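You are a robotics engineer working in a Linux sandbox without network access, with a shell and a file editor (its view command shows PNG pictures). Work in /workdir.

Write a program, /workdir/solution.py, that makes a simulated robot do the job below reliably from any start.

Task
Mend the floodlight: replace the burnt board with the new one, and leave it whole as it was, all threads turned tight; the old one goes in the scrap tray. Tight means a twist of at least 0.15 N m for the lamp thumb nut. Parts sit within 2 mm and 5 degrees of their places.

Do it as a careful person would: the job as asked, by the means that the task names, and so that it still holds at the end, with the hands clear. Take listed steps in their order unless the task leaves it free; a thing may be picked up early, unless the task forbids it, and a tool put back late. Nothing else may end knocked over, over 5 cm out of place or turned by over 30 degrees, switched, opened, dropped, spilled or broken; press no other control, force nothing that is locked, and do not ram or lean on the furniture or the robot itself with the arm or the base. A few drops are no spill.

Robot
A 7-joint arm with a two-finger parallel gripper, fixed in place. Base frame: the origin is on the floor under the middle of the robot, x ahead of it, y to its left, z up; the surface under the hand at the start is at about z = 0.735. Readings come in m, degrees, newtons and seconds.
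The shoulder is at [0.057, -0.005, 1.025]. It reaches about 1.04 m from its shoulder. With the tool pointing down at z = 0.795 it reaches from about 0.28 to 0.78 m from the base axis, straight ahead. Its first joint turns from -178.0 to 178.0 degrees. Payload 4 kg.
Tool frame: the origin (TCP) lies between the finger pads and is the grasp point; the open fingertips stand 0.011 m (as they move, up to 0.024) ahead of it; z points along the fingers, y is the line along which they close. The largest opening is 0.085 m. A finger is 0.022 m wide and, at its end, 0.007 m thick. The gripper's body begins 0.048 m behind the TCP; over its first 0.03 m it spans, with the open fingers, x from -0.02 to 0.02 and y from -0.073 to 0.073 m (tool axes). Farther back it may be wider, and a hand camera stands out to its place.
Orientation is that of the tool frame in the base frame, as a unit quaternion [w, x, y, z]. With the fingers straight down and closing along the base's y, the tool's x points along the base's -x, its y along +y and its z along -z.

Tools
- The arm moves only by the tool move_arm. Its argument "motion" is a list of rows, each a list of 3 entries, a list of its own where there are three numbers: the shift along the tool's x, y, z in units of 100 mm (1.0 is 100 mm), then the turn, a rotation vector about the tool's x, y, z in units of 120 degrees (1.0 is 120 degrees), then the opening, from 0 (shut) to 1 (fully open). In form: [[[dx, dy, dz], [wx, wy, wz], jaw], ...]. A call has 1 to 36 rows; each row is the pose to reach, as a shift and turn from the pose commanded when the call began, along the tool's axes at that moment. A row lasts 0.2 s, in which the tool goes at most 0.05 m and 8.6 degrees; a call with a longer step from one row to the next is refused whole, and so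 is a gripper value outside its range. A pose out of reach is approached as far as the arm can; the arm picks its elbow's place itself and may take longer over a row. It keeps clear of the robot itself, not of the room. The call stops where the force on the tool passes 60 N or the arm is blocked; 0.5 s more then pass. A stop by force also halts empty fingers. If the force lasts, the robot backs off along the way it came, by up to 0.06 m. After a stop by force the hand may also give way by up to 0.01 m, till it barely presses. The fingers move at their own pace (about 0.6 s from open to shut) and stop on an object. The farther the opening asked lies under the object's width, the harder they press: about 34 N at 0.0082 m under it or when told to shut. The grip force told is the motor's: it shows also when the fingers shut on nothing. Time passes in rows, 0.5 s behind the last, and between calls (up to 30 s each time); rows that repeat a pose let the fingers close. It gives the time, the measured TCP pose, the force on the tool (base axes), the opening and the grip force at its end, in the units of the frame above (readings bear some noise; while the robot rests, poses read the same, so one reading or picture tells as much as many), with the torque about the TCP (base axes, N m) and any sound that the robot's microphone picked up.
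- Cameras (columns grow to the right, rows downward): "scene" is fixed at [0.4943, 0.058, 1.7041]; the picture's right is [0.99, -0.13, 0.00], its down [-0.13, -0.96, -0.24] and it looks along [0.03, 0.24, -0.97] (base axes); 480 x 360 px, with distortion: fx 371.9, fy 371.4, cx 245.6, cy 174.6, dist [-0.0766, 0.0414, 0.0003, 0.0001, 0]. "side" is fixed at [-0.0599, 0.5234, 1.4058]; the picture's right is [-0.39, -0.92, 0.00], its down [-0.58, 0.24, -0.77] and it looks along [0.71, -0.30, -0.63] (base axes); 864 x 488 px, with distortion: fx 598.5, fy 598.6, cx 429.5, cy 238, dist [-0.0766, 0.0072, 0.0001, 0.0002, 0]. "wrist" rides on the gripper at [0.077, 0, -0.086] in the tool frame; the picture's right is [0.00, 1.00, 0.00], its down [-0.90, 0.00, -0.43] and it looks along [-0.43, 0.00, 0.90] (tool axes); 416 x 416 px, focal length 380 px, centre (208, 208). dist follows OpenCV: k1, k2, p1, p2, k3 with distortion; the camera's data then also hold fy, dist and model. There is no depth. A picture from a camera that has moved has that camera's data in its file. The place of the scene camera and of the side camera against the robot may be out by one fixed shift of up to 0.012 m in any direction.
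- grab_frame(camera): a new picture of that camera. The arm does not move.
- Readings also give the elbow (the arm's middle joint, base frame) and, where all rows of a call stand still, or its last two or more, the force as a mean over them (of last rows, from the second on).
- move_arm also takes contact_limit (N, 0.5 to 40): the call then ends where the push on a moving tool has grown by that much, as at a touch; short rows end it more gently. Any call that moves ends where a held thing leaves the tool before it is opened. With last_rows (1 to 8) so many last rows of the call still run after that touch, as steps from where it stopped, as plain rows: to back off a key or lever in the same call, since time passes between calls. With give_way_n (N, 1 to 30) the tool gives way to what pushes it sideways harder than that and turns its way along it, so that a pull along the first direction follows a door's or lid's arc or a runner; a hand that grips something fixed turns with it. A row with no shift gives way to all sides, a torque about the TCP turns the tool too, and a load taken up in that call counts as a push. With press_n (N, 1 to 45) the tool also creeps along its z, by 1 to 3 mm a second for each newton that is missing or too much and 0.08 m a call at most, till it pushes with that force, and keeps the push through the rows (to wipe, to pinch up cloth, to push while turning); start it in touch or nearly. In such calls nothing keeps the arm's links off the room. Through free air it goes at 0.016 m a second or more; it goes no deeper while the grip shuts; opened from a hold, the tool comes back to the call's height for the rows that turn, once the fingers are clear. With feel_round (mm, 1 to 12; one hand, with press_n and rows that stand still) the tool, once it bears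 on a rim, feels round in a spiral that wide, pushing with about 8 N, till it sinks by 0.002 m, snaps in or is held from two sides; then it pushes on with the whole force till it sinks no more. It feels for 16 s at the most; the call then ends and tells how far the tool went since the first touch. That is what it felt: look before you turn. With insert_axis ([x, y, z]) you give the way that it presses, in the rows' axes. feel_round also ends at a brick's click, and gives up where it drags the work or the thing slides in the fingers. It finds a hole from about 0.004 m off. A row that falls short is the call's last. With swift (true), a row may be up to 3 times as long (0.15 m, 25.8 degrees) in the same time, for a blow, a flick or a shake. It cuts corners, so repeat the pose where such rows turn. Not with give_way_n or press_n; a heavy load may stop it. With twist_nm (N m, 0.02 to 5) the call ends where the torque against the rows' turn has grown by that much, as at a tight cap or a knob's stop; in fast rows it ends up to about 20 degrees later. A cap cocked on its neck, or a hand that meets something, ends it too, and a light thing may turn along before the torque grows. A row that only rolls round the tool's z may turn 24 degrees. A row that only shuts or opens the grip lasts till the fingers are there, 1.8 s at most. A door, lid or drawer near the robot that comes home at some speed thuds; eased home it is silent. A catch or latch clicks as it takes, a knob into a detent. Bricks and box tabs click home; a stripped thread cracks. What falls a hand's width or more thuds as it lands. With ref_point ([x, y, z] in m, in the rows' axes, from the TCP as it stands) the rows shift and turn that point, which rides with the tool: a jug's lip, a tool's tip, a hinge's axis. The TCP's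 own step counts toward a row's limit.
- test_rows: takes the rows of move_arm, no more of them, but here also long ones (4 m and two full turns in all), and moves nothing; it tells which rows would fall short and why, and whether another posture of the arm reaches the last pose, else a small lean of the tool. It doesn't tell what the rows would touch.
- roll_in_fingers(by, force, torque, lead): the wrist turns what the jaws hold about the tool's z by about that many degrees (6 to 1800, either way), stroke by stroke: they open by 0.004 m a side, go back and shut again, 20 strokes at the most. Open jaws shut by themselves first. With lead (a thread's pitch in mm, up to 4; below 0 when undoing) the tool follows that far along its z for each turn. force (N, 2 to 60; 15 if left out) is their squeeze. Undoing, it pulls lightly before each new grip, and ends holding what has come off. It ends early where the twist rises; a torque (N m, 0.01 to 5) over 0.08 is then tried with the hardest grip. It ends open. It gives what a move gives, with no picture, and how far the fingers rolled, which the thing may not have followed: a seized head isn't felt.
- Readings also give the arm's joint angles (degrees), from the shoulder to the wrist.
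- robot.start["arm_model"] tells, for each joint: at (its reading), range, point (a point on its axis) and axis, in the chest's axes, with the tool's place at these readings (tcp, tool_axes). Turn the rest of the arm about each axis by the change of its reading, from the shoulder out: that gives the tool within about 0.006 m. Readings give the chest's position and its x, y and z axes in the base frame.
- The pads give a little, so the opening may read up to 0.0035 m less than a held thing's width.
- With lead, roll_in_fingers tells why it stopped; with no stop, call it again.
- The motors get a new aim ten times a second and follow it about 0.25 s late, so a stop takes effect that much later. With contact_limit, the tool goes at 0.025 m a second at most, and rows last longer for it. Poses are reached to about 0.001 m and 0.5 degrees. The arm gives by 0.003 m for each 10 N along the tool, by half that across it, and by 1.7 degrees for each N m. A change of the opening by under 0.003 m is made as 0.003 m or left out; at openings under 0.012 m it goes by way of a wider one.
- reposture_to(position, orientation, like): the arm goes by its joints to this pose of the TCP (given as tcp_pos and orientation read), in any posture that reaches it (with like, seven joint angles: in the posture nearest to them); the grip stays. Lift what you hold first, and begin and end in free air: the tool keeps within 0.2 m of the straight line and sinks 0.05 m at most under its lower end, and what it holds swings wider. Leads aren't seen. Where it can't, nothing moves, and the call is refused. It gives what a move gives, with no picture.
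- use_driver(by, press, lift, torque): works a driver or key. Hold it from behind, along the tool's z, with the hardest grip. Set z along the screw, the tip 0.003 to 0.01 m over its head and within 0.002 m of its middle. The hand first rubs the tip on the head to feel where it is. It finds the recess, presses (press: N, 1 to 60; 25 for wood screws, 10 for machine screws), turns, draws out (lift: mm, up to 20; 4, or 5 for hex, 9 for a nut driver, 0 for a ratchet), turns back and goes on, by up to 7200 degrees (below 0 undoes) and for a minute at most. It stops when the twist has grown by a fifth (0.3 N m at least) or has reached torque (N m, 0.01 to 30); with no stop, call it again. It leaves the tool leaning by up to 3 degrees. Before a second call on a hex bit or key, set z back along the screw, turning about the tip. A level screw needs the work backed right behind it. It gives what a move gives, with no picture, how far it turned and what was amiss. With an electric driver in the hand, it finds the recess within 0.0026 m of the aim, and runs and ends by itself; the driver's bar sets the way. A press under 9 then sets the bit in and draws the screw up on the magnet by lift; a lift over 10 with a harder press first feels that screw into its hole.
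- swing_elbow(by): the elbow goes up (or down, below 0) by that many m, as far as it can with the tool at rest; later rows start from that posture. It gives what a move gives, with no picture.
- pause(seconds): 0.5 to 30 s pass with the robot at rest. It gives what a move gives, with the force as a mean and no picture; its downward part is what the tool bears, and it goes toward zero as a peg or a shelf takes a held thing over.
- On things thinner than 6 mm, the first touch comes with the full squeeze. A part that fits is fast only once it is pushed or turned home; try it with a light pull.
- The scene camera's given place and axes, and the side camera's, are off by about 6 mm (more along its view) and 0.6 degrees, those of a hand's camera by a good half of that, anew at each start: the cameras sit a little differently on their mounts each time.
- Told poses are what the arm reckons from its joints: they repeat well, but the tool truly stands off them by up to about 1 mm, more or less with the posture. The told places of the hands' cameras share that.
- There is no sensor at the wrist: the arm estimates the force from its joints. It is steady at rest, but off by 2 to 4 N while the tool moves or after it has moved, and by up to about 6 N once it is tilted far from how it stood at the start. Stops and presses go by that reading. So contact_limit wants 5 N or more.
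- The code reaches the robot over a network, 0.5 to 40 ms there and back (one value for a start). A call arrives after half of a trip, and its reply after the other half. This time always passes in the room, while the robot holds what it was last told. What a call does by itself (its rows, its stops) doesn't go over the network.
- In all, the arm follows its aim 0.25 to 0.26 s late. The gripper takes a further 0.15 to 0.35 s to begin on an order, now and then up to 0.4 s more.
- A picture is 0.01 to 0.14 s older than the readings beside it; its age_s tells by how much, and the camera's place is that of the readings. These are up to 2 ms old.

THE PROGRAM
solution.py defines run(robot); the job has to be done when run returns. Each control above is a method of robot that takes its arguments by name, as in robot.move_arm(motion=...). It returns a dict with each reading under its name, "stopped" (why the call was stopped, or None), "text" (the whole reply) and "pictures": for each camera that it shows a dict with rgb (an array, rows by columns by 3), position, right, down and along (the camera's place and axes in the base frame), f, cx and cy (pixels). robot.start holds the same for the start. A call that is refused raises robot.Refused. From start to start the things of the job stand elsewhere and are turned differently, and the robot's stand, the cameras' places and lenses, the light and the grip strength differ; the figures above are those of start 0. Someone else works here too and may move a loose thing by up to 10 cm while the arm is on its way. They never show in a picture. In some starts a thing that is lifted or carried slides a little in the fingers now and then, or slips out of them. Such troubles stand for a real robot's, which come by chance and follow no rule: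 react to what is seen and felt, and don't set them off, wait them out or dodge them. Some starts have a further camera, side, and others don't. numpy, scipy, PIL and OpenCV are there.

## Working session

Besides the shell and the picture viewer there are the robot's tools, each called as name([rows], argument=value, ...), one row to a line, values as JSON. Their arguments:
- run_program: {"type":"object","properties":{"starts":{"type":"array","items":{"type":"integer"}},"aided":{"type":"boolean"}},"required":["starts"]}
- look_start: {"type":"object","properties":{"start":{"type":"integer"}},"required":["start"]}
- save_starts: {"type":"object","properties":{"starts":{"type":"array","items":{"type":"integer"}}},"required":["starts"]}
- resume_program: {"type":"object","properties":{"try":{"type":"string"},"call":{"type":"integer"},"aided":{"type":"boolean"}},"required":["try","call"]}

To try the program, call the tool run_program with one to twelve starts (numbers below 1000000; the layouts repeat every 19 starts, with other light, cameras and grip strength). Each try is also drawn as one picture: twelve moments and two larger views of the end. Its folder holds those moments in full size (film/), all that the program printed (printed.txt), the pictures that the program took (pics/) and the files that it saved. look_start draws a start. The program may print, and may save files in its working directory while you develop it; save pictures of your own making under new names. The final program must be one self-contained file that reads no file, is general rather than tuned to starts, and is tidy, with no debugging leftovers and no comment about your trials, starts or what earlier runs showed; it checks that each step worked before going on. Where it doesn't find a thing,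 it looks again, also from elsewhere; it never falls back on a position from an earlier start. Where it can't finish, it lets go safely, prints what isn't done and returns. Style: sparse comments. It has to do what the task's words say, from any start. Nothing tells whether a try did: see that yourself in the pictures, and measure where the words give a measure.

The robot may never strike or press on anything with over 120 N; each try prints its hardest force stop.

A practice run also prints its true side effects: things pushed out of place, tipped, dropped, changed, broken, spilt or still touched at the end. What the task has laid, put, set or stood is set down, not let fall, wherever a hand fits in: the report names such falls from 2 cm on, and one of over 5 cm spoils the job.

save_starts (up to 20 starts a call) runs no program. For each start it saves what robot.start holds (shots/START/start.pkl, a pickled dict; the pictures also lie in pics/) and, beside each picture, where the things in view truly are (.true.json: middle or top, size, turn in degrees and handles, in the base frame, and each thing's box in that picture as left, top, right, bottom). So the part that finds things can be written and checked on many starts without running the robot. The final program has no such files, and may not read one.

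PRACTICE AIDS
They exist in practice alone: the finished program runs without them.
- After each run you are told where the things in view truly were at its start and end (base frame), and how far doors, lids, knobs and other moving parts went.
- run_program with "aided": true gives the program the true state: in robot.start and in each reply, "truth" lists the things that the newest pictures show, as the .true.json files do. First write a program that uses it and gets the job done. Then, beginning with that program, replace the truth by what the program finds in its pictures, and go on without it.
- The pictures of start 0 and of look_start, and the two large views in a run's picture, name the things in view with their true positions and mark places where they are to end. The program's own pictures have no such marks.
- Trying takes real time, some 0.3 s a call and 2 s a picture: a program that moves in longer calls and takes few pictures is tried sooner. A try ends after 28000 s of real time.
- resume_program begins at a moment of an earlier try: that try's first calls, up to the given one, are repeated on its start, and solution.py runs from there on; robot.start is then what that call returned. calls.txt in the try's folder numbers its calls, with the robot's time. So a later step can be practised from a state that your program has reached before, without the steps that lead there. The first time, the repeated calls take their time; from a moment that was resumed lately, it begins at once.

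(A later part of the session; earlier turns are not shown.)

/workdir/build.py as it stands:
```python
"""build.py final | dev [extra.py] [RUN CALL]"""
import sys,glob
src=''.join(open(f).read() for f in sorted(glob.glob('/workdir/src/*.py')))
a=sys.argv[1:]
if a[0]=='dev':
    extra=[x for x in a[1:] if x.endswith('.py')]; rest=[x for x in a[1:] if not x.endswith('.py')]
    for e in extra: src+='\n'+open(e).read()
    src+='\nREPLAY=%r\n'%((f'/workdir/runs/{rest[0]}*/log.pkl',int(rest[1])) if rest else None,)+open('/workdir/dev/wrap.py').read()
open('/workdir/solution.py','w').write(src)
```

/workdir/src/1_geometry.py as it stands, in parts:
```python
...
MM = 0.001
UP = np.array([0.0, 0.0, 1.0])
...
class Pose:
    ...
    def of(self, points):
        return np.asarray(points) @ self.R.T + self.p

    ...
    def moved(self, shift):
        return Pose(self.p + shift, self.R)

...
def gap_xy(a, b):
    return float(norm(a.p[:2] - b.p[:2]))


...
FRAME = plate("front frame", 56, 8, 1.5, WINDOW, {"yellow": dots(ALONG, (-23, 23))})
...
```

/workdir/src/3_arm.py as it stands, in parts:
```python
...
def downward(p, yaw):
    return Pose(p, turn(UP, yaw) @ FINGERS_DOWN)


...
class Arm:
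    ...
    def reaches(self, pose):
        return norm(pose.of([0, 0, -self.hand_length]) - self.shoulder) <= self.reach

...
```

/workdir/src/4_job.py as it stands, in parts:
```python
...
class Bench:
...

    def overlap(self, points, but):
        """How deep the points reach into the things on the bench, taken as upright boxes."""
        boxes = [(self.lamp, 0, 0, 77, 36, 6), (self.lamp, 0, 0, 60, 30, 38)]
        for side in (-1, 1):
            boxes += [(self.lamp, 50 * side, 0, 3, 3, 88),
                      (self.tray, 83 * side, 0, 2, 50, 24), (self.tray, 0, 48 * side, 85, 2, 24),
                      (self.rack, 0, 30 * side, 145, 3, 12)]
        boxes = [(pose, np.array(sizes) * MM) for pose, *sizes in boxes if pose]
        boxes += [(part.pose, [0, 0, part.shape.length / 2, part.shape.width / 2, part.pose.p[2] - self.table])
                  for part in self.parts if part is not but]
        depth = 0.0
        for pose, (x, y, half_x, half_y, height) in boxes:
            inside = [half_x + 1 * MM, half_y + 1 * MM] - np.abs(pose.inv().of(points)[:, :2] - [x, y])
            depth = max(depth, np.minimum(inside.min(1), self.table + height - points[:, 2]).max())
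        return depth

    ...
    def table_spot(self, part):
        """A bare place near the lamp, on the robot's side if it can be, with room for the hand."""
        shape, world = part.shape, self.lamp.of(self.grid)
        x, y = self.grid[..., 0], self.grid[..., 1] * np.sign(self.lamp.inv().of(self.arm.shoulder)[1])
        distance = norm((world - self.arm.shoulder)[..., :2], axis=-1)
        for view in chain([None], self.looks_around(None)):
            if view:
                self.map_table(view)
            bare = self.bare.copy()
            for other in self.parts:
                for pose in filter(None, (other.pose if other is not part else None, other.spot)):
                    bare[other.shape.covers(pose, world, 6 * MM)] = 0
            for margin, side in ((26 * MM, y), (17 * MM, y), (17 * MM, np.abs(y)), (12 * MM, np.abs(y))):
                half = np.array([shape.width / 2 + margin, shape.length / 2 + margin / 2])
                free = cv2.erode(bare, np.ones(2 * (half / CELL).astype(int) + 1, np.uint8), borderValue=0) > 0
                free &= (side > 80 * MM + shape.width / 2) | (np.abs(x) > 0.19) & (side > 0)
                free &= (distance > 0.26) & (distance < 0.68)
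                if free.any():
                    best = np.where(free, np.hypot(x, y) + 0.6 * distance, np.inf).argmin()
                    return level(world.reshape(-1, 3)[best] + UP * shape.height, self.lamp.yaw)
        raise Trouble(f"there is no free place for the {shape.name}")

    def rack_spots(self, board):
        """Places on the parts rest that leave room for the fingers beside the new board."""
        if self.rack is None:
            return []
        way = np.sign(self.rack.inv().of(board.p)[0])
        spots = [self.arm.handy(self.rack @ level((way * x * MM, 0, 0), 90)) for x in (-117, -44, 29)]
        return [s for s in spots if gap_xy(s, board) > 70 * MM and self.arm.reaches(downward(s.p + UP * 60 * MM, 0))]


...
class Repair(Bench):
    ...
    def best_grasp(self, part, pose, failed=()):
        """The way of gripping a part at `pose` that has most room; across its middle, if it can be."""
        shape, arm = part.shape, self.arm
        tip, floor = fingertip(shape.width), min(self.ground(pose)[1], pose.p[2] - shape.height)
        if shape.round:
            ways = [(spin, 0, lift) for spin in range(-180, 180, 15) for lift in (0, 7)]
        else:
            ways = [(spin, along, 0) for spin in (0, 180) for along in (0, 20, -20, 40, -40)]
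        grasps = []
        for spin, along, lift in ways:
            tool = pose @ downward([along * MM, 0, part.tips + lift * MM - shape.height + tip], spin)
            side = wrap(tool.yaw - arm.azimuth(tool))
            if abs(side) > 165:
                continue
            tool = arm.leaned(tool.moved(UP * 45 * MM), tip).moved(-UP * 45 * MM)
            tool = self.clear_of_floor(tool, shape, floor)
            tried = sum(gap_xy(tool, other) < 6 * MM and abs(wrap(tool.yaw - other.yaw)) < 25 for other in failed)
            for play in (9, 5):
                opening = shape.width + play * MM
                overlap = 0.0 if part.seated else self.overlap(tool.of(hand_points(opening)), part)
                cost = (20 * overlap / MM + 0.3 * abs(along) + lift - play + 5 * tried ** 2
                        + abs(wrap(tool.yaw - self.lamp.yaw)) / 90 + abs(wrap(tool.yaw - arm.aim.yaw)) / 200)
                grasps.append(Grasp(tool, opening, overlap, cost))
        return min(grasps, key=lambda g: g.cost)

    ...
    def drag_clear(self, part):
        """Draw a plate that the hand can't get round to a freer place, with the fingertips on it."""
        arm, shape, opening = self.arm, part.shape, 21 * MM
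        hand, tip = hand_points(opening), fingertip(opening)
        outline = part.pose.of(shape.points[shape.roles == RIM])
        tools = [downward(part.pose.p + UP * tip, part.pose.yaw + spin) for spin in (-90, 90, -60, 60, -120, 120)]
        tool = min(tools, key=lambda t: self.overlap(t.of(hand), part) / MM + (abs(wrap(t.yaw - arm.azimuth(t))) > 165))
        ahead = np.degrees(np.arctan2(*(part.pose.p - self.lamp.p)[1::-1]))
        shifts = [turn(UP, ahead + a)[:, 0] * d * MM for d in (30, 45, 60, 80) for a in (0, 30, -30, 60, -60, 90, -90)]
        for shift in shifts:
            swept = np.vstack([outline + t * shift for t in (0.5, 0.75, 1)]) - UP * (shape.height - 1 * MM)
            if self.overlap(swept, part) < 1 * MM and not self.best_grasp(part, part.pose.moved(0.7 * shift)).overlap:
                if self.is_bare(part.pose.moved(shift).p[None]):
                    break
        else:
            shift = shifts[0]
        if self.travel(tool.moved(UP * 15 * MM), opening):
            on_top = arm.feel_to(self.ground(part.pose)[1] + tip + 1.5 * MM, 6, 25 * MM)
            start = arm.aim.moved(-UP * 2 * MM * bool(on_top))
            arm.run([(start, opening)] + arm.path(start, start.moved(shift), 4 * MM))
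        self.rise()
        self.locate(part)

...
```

```bash
cd /workdir && python3 - <<'E'
s=open('src/4_job.py').read()
s=s.replace('''        """How deep the points reach into the things on the bench, taken as upright boxes."""''','''        """How deep the points reach into the things on the bench, taken as upright boxes; below 0 if clear."""''')
s=s.replace("        depth = 0.0\n        for pose, (x, y","        depth = -5 * MM\n        for pose, (x, y")
s=s.replace("cost = (20 * overlap / MM + 0.3","cost = (max(overlap, 20 * overlap) / MM + 0.3")
s=s.replace("if self.overlap(swept, part) < 1 * MM and not self.best_grasp(part, part.pose.moved(0.7 * shift)).overlap:","if self.overlap(swept, part) < 1 * MM and self.best_grasp(part, part.pose.moved(0.7 * shift)).overlap < 0:")
s=s.replace("((26 * MM, y), (17 * MM, y), (17 * MM, np.abs(y)), (12 * MM, np.abs(y)))","((20 * MM, y), (14 * MM, y), (14 * MM, np.abs(y)))")
s=s.replace("np.hypot(x, y) + 0.6 * distance","np.hypot(x, 1.5 * y) + 0.3 * distance")
s=s.replace('''        return [s for s in spots if gap_xy(s, board) > 70 * MM and self.arm.reaches(downward(s.p + UP * 60 * MM, 0))]
''','''        return [s for s in spots if gap_xy(s, board) > 70 * MM and self.overlap(s.of(FRAME.points) + UP * 10 * MM) < 0
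                and self.arm.reaches(downward(s.p + UP * 60 * MM, 0))]
''')
s=s.replace("def overlap(self, points, but):","def overlap(self, points, but=None):")
open('src/4_job.py','w').write(s)
E
python3 t17.py | head -16; python3 build.py dev
```

```text
burnt board None
spacer plate [151. -65. -61.]
reflector block [177.  79. -50.]
cover pane [164.   7. -62.]
front frame [  0. 108. -72.]
thumb nut [ 86.  94. -66.]
thumb nut [-88.  94. -66.]
new board [ 139. -134.  -65.]
new board [ 0.   0.  14.7] 125 0.061000000000000006 -0.003904205745087541 0.03
spacer plate [ 0.   0.  16.2] 125 0.057 -0.005 0.04
reflector block [0.  0.  6.3] 125 0.063 -0.005 0.02
cover pane [-0.  -0.  16.8] 125 0.059000000000000004 -0.005 0.02
front frame [ 0.   0.  13.4] 135 0.065 -0.005 0.02
thumb nut [ 0.  0. 12.] 135 0.0334 -0.005 0.11
thumb nut [ 0.  0. 12.] 135 0.0334 -0.005 0.11
[ 0.  0. 12.] 45 0.0334 -0.005
```

run_program(starts=[2,6,8,9,10,11,12,13,14,15,16,18])

```text
start 2: the simulator could not run this start; take another

start 6: the program ran to its end; ended at 941 s after 356 calls; force stops 0; side effects: none; picture: runs/010_start6/film.png
truly, at the start (base frame, m): new board middle [0.433, 0.581, 0.749], turned -62.0 degrees; spacer plate middle [0.435, 0.435, 0.78], turned -45.0 degrees; reflector block middle [0.435, 0.435, 0.792], turned -45.0 degrees; cover pane middle [0.435, 0.435, 0.804], turned -45.0 degrees; front frame middle [0.435, 0.435, 0.811], turned -45.0 degrees; lamp thumb nut middle [0.4, 0.47, 0.822], turned -45.0 degrees; lamp thumb nut middle [0.47, 0.4, 0.822], turned -45.0 degrees; burnt board middle [0.435, 0.435, 0.775], turned -45.0 degrees; scrap tray top [0.565, 0.373, 0.739], turned -23.0 degrees; ribbed parts rest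 middle [0.34, 0.532, 0.741], turned -62.0 degrees
truly, at the end (base frame, m): new board middle [0.435, 0.436, 0.775], turned -45.0 degrees; spacer plate middle [0.435, 0.436, 0.78], turned -45.0 degrees; reflector block middle [0.435, 0.435, 0.792], turned -45.0 degrees; cover pane middle [0.435, 0.436, 0.804], turned -45.0 degrees; front frame middle [0.435, 0.436, 0.811], turned -45.0 degrees; lamp thumb nut middle [0.4, 0.47, 0.822], turned 42.0 degrees; lamp thumb nut middle [0.47, 0.4, 0.822], turned 42.0 degrees; burnt board middle [0.564, 0.374, 0.741], turned -113.0 degrees; scrap tray top [0.565, 0.374, 0.739], turned -23.0 degrees; scrap tray middle [0.565, 0.374, 0.747], turned -23.0 degrees; ribbed parts rest middle [0.34, 0.532, 0.741], turned -62.0 degrees; leaflet middle [0.693, 0.608, 0.868], turned -39.0 degrees
truly, parts that move: blue shipping box right side turns from 90 (shut) to 0 (open) degrees: 0 at the start, 0 to 0 on the way, 0 at the end; blue shipping box right back ear turns from 90 (shut) to 0 (open) degrees: 0 at the start, 0 to 0 on the way, 0 at the end; blue shipping box right front ear turns from 90 (shut) to 0 (open) degrees: -0 at the start, -0 to -0 on the way, -0 at the end; blue shipping box right lid wing turns from 90 (shut) to 0 (open) degrees: 0 at the start, 0 to 0 on the way, 0 at the end
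54 Looking again: the thumb nut isn't on its stud.
60 Looking again: the thumb nut isn't on its stud.
354 The floodlight is mended.

start 8: the program did not end by itself; ended at 493 s after 219 calls; force stops 0; side effects: fd reflector is still touched; picture: runs/010_start8/film.png
truly, at the start (base frame, m): new board middle [0.453, 0.436, 0.749], turned -44.0 degrees; spacer plate middle [0.541, 0.258, 0.78], turned -45.0 degrees; reflector block middle [0.541, 0.258, 0.792], turned -45.0 degrees; cover pane middle [0.541, 0.258, 0.804], turned -45.0 degrees; front frame middle [0.541, 0.258, 0.811], turned -45.0 degrees; lamp thumb nut middle [0.506, 0.293, 0.822], turned -45.0 degrees; lamp thumb nut middle [0.576, 0.223, 0.822], turned -45.0 degrees; burnt board middle [0.541, 0.258, 0.775], turned -45.0 degrees; scrap tray top [0.652, 0.113, 0.739], turned -27.0 degrees; scrap tray middle [0.652, 0.113, 0.747], turned -27.0 degrees; ribbed parts rest middle [0.38, 0.361, 0.741], turned -44.0 degrees
truly, at the end (base frame, m): new board middle [0.541, 0.258, 0.775], turned -45.0 degrees; spacer plate middle [0.541, 0.258, 0.78], turned -45.0 degrees; reflector block middle [0.541, 0.259, 0.792], turned -45.0 degrees; cover pane middle [0.348, 0.33, 0.75], turned -44.0 degrees; front frame middle [0.453, 0.193, 0.739], turned -45.0 degrees; lamp thumb nut middle [0.525, 0.141, 0.742], turned 56.0 degrees; lamp thumb nut middle [0.544, 0.1, 0.742], turned 60.0 degrees; burnt board middle [0.652, 0.113, 0.741], turned -117.0 degrees; scrap tray top [0.652, 0.113, 0.739], turned -27.0 degrees; scrap tray middle [0.652, 0.113, 0.747], turned -27.0 degrees; ribbed parts rest middle [0.38, 0.361, 0.741], turned -44.0 degrees; leaflet middle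 [0.807, 0.41, 0.868], turned -50.0 degrees; o-ring tin middle [0.272, 0.47, 0.744], turned -37.0 degrees; spare cell case middle [0.35, 0.548, 0.744], turned -49.0 degrees; blue shipping box right side middle [0.221, 0.545, 0.736], turned to 0.0 degrees (shut 90.0, open 0.0); blue shipping box right back ear middle [0.281, 0.605, 0.736], turned to 0.0 degrees (shut 90.0, open 0.0)
truly, parts that move: blue shipping box right side turns from 90 (shut) to 0 (open) degrees: 0 at the start, 0 to 0 on the way, 0 at the end; blue shipping box right back ear turns from 90 (shut) to 0 (open) degrees: 0 at the start, 0 to 0 on the way, 0 at the end; blue shipping box right lid wing turns from 90 (shut) to 0 (open) degrees: 0 at the start, 0 to 0 on the way, 0 at the end; blue shipping box right front ear turns from 90 (shut) to 0 (open) degrees: -0 at the start, -0 to -0 on the way, -0 at the end

start 9: the simulator could not run this start; take another

start 10: the simulator could not run this start; take another

start 11: the program ran to its end; ended at 20 s after 6 calls; force stops 0; side effects: none; picture: runs/010_start11/film.png
truly, at the start (base frame, m): new board middle [0.389, 0.547, 0.749], turned -53.0 degrees; spacer plate middle [0.506, 0.364, 0.78], turned -45.0 degrees; reflector block middle [0.506, 0.364, 0.792], turned -45.0 degrees; cover pane middle [0.506, 0.364, 0.804], turned -45.0 degrees; front frame middle [0.506, 0.364, 0.811], turned -45.0 degrees; lamp thumb nut middle [0.47, 0.4, 0.822], turned -45.0 degrees; lamp thumb nut middle [0.541, 0.329, 0.822], turned -45.0 degrees; burnt board middle [0.506, 0.364, 0.775], turned -45.0 degrees; scrap tray top [0.709, 0.261, 0.739], turned -24.0 degrees
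truly, at the end (base frame, m): new board middle [0.389, 0.547, 0.749], turned -53.0 degrees; spacer plate middle [0.506, 0.364, 0.78], turned -45.0 degrees; reflector block middle [0.506, 0.364, 0.792], turned -45.0 degrees; cover pane middle [0.506, 0.364, 0.804], turned -45.0 degrees; front frame middle [0.506, 0.364, 0.811], turned -45.0 degrees; lamp thumb nut middle [0.47, 0.4, 0.822], turned -45.0 degrees; lamp thumb nut middle [0.541, 0.329, 0.822], turned -45.0 degrees; burnt board middle [0.506, 0.364, 0.775], turned -45.0 degrees; scrap tray top [0.709, 0.261, 0.739], turned -24.0 degrees; scrap tray middle [0.709, 0.261, 0.747], turned -24.0 degrees
4 Not done, from this step on: find the things (the arm can't get where it has to).

start 12: the simulator could not run this start; take another

start 13: the program ran to its end; ended at 925 s after 345 calls; force stops 0; side effects: none; picture: runs/010_start13/film.png
truly, at the start (base frame, m): new board middle [0.502, 0.453, 0.749], turned -58.0 degrees; spacer plate middle [0.506, 0.293, 0.78], turned -45.0 degrees; reflector block middle [0.506, 0.293, 0.792], turned -45.0 degrees; cover pane middle [0.506, 0.293, 0.804], turned -45.0 degrees; front frame middle [0.506, 0.293, 0.811], turned -45.0 degrees; lamp thumb nut middle [0.47, 0.329, 0.822], turned -45.0 degrees; lamp thumb nut middle [0.541, 0.258, 0.822], turned -45.0 degrees; burnt board middle [0.506, 0.293, 0.775], turned -45.0 degrees; scrap tray top [0.539, 0.144, 0.739], turned 89.0 degrees; o-ring tin middle [0.237, 0.506, 0.744], turned -37.0 degrees; ribbed parts rest middle [0.413, 0.398, 0.741], turned -58.0 degrees; blue shipping box right front ear middle [0.123, 0.519, 0.736], turned to -0.0 degrees (shut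 90.0, open 0.0); spare cell case middle [0.315, 0.583, 0.744], turned -49.0 degrees; blue shipping box right side middle [0.185, 0.58, 0.736], turned to 0.0 degrees (shut 90.0, open 0.0); blue shipping box wall top middle [0.023, 0.582, 0.736], turned to -0.0 degrees (shut 90.0, open 0.0); blue shipping box front wall middle [0.043, 0.601, 0.736], turned to -0.0 degrees (shut 90.0, open 0.0)
truly, at the end (base frame, m): new board middle [0.505, 0.294, 0.775], turned -45.0 degrees; spacer plate middle [0.505, 0.293, 0.78], turned -45.0 degrees; reflector block middle [0.505, 0.294, 0.792], turned -45.0 degrees; cover pane middle [0.505, 0.294, 0.804], turned -45.0 degrees; front frame middle [0.505, 0.294, 0.811], turned -45.0 degrees; lamp thumb nut middle [0.47, 0.329, 0.822], turned 64.0 degrees; lamp thumb nut middle [0.541, 0.258, 0.822], turned 51.0 degrees; burnt board middle [0.537, 0.146, 0.741], turned 179.0 degrees; scrap tray top [0.539, 0.145, 0.739], turned 89.0 degrees; scrap tray middle [0.539, 0.145, 0.747], turned 89.0 degrees; ribbed parts rest middle [0.413, 0.398, 0.741], turned -58.0 degrees; leaflet middle [0.773, 0.461, 0.868], turned -40.0 degrees
truly, parts that move: blue shipping box right front ear turns from 90 (shut) to 0 (open) degrees: -0 at the start, -0 to -0 on the way, -0 at the end; blue shipping box right side turns from 90 (shut) to 0 (open) degrees: 0 at the start, 0 to 0 on the way, 0 at the end; blue shipping box wall top turns from 90 (shut) to 0 (open) degrees: -0 at the start, -0 to -0 on the way, -0 at the end; blue shipping box front wall turns from 90 (shut) to 0 (open) degrees: -0 at the start, -0 to -0 on the way, -0 at the end; blue shipping box right lid wing turns from 90 (shut) to 0 (open) degrees: 0 at the start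, 0 to 0 on the way, 0 at the end
343 The floodlight is mended.

start 14: the program ran to its end; ended at 21 s after 5 calls; force stops 0; side effects: none; picture: runs/010_start14/film.png
truly, at the start (base frame, m): new board middle [0.429, 0.593, 0.749], turned -40.0 degrees; spacer plate middle [0.506, 0.435, 0.78], turned -45.0 degrees; reflector block middle [0.506, 0.435, 0.792], turned -45.0 degrees; cover pane middle [0.506, 0.435, 0.804], turned -45.0 degrees; front frame middle [0.506, 0.435, 0.811], turned -45.0 degrees; lamp thumb nut middle [0.47, 0.47, 0.822], turned -45.0 degrees; lamp thumb nut middle [0.541, 0.4, 0.822], turned -45.0 degrees; burnt board middle [0.506, 0.435, 0.775], turned -45.0 degrees; scrap tray top [0.587, 0.314, 0.739], turned -42.0 degrees
truly, at the end (base frame, m): new board middle [0.429, 0.593, 0.749], turned -40.0 degrees; spacer plate middle [0.506, 0.435, 0.78], turned -45.0 degrees; reflector block middle [0.506, 0.435, 0.792], turned -45.0 degrees; cover pane middle [0.506, 0.435, 0.804], turned -45.0 degrees; front frame middle [0.506, 0.435, 0.811], turned -45.0 degrees; lamp thumb nut middle [0.47, 0.47, 0.822], turned -45.0 degrees; lamp thumb nut middle [0.541, 0.4, 0.822], turned -45.0 degrees; burnt board middle [0.506, 0.435, 0.775], turned -45.0 degrees; scrap tray top [0.587, 0.314, 0.739], turned -42.0 degrees; scrap tray middle [0.587, 0.314, 0.747], turned -42.0 degrees; ribbed parts rest middle [0.361, 0.513, 0.741], turned -40.0 degrees
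3 Not done, from this step on: find the things (the arm can't get where it has to).

start 15: the program ran to its end; ended at 977 s after 361 calls; force stops 0; side effects: none; picture: runs/010_start15/film.png
truly, at the start (base frame, m): new board middle [0.458, 0.596, 0.749], turned -41.0 degrees; spacer plate middle [0.506, 0.435, 0.78], turned -45.0 degrees; reflector block middle [0.506, 0.435, 0.792], turned -45.0 degrees; cover pane middle [0.506, 0.435, 0.804], turned -45.0 degrees; front frame middle [0.506, 0.435, 0.811], turned -45.0 degrees; lamp thumb nut middle [0.47, 0.47, 0.822], turned -45.0 degrees; lamp thumb nut middle [0.541, 0.4, 0.822], turned -45.0 degrees; burnt board middle [0.506, 0.435, 0.775], turned -45.0 degrees; scrap tray top [0.695, 0.304, 0.739], turned -46.0 degrees; blue shipping box right front ear middle [0.123, 0.66, 0.736], turned to -0.0 degrees (shut 90.0, open 0.0); o-ring tin middle [0.237, 0.647, 0.744], turned -37.0 degrees; ribbed parts rest middle [0.388, 0.517, 0.741], turned -41.0 degrees; blue shipping box right side middle [0.185, 0.722, 0.736], turned to 0.0 degrees (shut 90.0, open 0.0); blue shipping box inner wall middle [0.004, 0.704, 0.736], turned to -0.0 degrees (shut 90.0, open 0.0); blue shipping box wall top middle [0.023, 0.723, 0.736], turned to -0.0 degrees (shut 90.0, open 0.0); blue shipping box front wall middle [0.043, 0.743, 0.736], turned to -0.0 degrees (shut 90.0, open 0.0)
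truly, at the end (base frame, m): new board middle [0.506, 0.435, 0.775], turned -45.0 degrees; spacer plate middle [0.506, 0.436, 0.78], turned -45.0 degrees; reflector block middle [0.506, 0.435, 0.792], turned -45.0 degrees; cover pane middle [0.506, 0.435, 0.804], turned -45.0 degrees; front frame middle [0.506, 0.435, 0.811], turned -45.0 degrees; lamp thumb nut middle [0.47, 0.47, 0.822], turned 42.0 degrees; lamp thumb nut middle [0.541, 0.4, 0.822], turned 58.0 degrees; burnt board middle [0.693, 0.304, 0.741], turned -136.0 degrees; scrap tray top [0.695, 0.304, 0.739], turned -46.0 degrees; scrap tray middle [0.695, 0.304, 0.747], turned -46.0 degrees; ribbed parts rest middle [0.389, 0.518, 0.741], turned -41.0 degrees; leaflet middle [0.768, 0.578, 0.868], turned -58.0 degrees
truly, parts that move: blue shipping box right front ear turns from 90 (shut) to 0 (open) degrees: -0 at the start, -0 to -0 on the way, -0 at the end; blue shipping box right side turns from 90 (shut) to 0 (open) degrees: 0 at the start, 0 to 0 on the way, 0 at the end; blue shipping box inner wall turns from 90 (shut) to 0 (open) degrees: -0 at the start, -0 to -0 on the way, -0 at the end; blue shipping box wall top turns from 90 (shut) to 0 (open) degrees: -0 at the start, -0 to -0 on the way, -0 at the end; blue shipping box front wall turns from 90 (shut) to 0 (open) degrees: -0 at the start, -0 to -0 on the way, -0 at the end; blue shipping box right back ear turns from 90 (shut) to 0 (open) degrees: 0 at the start, 0 to 0 on the way, 0 at the end; blue shipping box right lid wing turns from 90 (shut) to 0 (open) degrees: 0 at the start, 0 to 0 on the way, 0 at the end
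359 The floodlight is mended.

start 16: the program ran to its end; ended at 977 s after 350 calls; force stops 0; side effects: none; picture: runs/010_start16/film.png
truly, at the start (base frame, m): new board middle [0.501, 0.526, 0.749], turned -37.0 degrees; spacer plate middle [0.612, 0.329, 0.78], turned -45.0 degrees; reflector block middle [0.612, 0.329, 0.792], turned -45.0 degrees; cover pane middle [0.612, 0.329, 0.804], turned -45.0 degrees; front frame middle [0.612, 0.329, 0.811], turned -45.0 degrees; lamp thumb nut middle [0.576, 0.364, 0.822], turned -45.0 degrees; lamp thumb nut middle [0.647, 0.293, 0.822], turned -45.0 degrees; burnt board middle [0.612, 0.329, 0.775], turned -45.0 degrees; scrap tray top [0.715, 0.214, 0.739], turned -60.0 degrees; scrap tray middle [0.715, 0.214, 0.747], turned -60.0 degrees
truly, at the end (base frame, m): new board middle [0.612, 0.329, 0.775], turned -45.0 degrees; spacer plate middle [0.612, 0.33, 0.78], turned -45.0 degrees; reflector block middle [0.613, 0.329, 0.792], turned -45.0 degrees; cover pane middle [0.612, 0.329, 0.804], turned -45.0 degrees; front frame middle [0.612, 0.329, 0.811], turned -45.0 degrees; lamp thumb nut middle [0.576, 0.364, 0.822], turned 60.0 degrees; lamp thumb nut middle [0.647, 0.293, 0.822], turned 48.0 degrees; burnt board middle [0.715, 0.215, 0.741], turned -150.0 degrees; scrap tray top [0.715, 0.214, 0.739], turned -60.0 degrees; scrap tray middle [0.715, 0.214, 0.747], turned -60.0 degrees; ribbed parts rest middle [0.438, 0.442, 0.741], turned -37.0 degrees; leaflet middle [0.78, 0.607, 0.868], turned -54.0 degrees
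truly, parts that move: blue shipping box right side turns from 90 (shut) to 0 (open) degrees: 0 at the start, 0 to 0 on the way, 0 at the end; blue shipping box right back ear turns from 90 (shut) to 0 (open) degrees: 0 at the start, 0 to 0 on the way, 0 at the end; blue shipping box right lid wing turns from 90 (shut) to 0 (open) degrees: 0 at the start, 0 to 0 on the way, 0 at the end; blue shipping box right front ear turns from 90 (shut) to 0 (open) degrees: -0 at the start, -0 to -0 on the way, -0 at the end; blue shipping box inner wall turns from 90 (shut) to 0 (open) degrees: -0 at the start, -0 to -0 on the way, -0 at the end
348 The floodlight is mended.

start 18: the simulator could not run this start; take another
```

```bash
cd /workdir; ls; ls runs | tail -30; wc -l src/*; python3 odd.py 010 | cut -c1-200 | head -120
```

```text
build.py
cal007.pkl
corr004.pkl
dev
lm.py
mont.py
odd.py
pics
runs
shots
solution.py
src
src_009
start0
summ.py
t1.py
t10.py
t11.py
t12.py
t13.py
t14.py
t15.py
t16.py
t17.py
t2.py
t3.py
t4.py
t5.py
t6.py
t7.py
t8.py
t9.py
v
vt.py
004_start1
005_start1
006_start1
007_start0
007_start17
007_start3
007_start9
008_start1
008_start17
008_start3
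009_start0
009_start17
009_start2
009_start3
009_start4
009_start5
009_start6
009_start7
010_start10
010_start11
010_start12
010_start13
010_start14
010_start15
010_start16
010_start18
010_start2
010_start6
010_start8
010_start9
  198 src/1_geometry.py
  292 src/2_vision.py
  190 src/3_arm.py
  657 src/4_job.py
 1337 total
== 010_start10
== 010_start11
  s0 4 go: Not done, from this step on: find the things (the arm can't get where it has to).
== 010_start12
  s6 143 check_hold: HOLD [ 0.89 -0.37 18.56] [ 0.  -0.4 -0.1] was [ 1.27  0.   14.83] [-0.1 -0.  -0.2]
== 010_start13
  s2 73 check_hold: HOLD [-0.14  0.41 11.04] [-0.3 -0.   0. ] was [ 0.    0.   12.92] [0. 0. 0.]
  s13 272 check_hold: HOLD [-2.32  0.39 11.86] [-0.  0. -0.] was [-0.56  0.   11.96] [-0.  0. -0.]
  s14 314 check_hold: HOLD [-2.11  0.43 12.31] [0.2 0.2 0. ] was [-0.22  0.   12.37] [0.2 0.2 0. ]
  s15 343 : The floodlight is mended.
== 010_start14
  s0 3 go: Not done, from this step on: find the things (the arm can't get where it has to).
== 010_start15
  s15 359 : The floodlight is mended.
== 010_start16
  s1 43 check_hold: HOLD [-0.65 -0.09 13.05] [ 0.   1.5 -0. ] was [ 0.    0.   10.91] [0. 0. 0.]
  s2 54 nut_rise: fit thumb nut [646.2 294.  830.2] y135.1 t0.0 e0.47 c1.00 v1.00
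  s11 233 check_hold: HOLD [ 0.85 -0.03 17.14] [ 0.4  0.  -0.3] was [-0.79  0.   17.97] [-0.  -0.  -0.3]
  s15 348 : The floodlight is mended.
== 010_start18
  s1 43 check_hold: HOLD [-1.44 -0.09 12.61] [ 0. -0. -0.] was [ 0.    0.   12.66] [0. 0. 0.]
  s5 122 feel_to: 122 pick_up>lift>feel_to t326.6 [471.3 257.4 841.8] F [-0.5, -0.1, 0.0] w0.0/5 j -2 53 -61 94 51 64 60 | stopped in row 4: the held thing left the tool; the commanded pose is now the
  s5 122 feel_to: Looking again: the reflector block slipped out of the fingers.
== 010_start2
  s3 90 feel_to: 90 pick_up>lift>feel_to t291.3 [398.4 328.5 856.1] F [-0.7, -0.7, -1.5] w45.2/0 j 14 44 -49 96 39 57 57 | stopped in row 4: the held thing left the tool; the commanded pose is now the
  s3 90 feel_to: Looking again: the front frame slipped out of the fingers.
== 010_start6
  s2 54 nut_rise: fit thumb nut [470.1 400.1 828.6] y134.9 t0.0 e0.38 c1.00 v1.00
  s2 54 nut_rise: Looking again: the thumb nut isn't on its stud.
  s2 60 nut_rise: fit thumb nut [470.1 400.1 830. ] y134.9 t0.0 e0.38 c1.00 v1.00
  s2 60 nut_rise: Looking again: the thumb nut isn't on its stud.
  s13 300 nut_rise: fit thumb nut [399.5 470.8 832.2] y134.8 t0.0 e0.60 c1.00 v1.00
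  s15 354 : The floodlight is mended.
== 010_start8
== 010_start9
```

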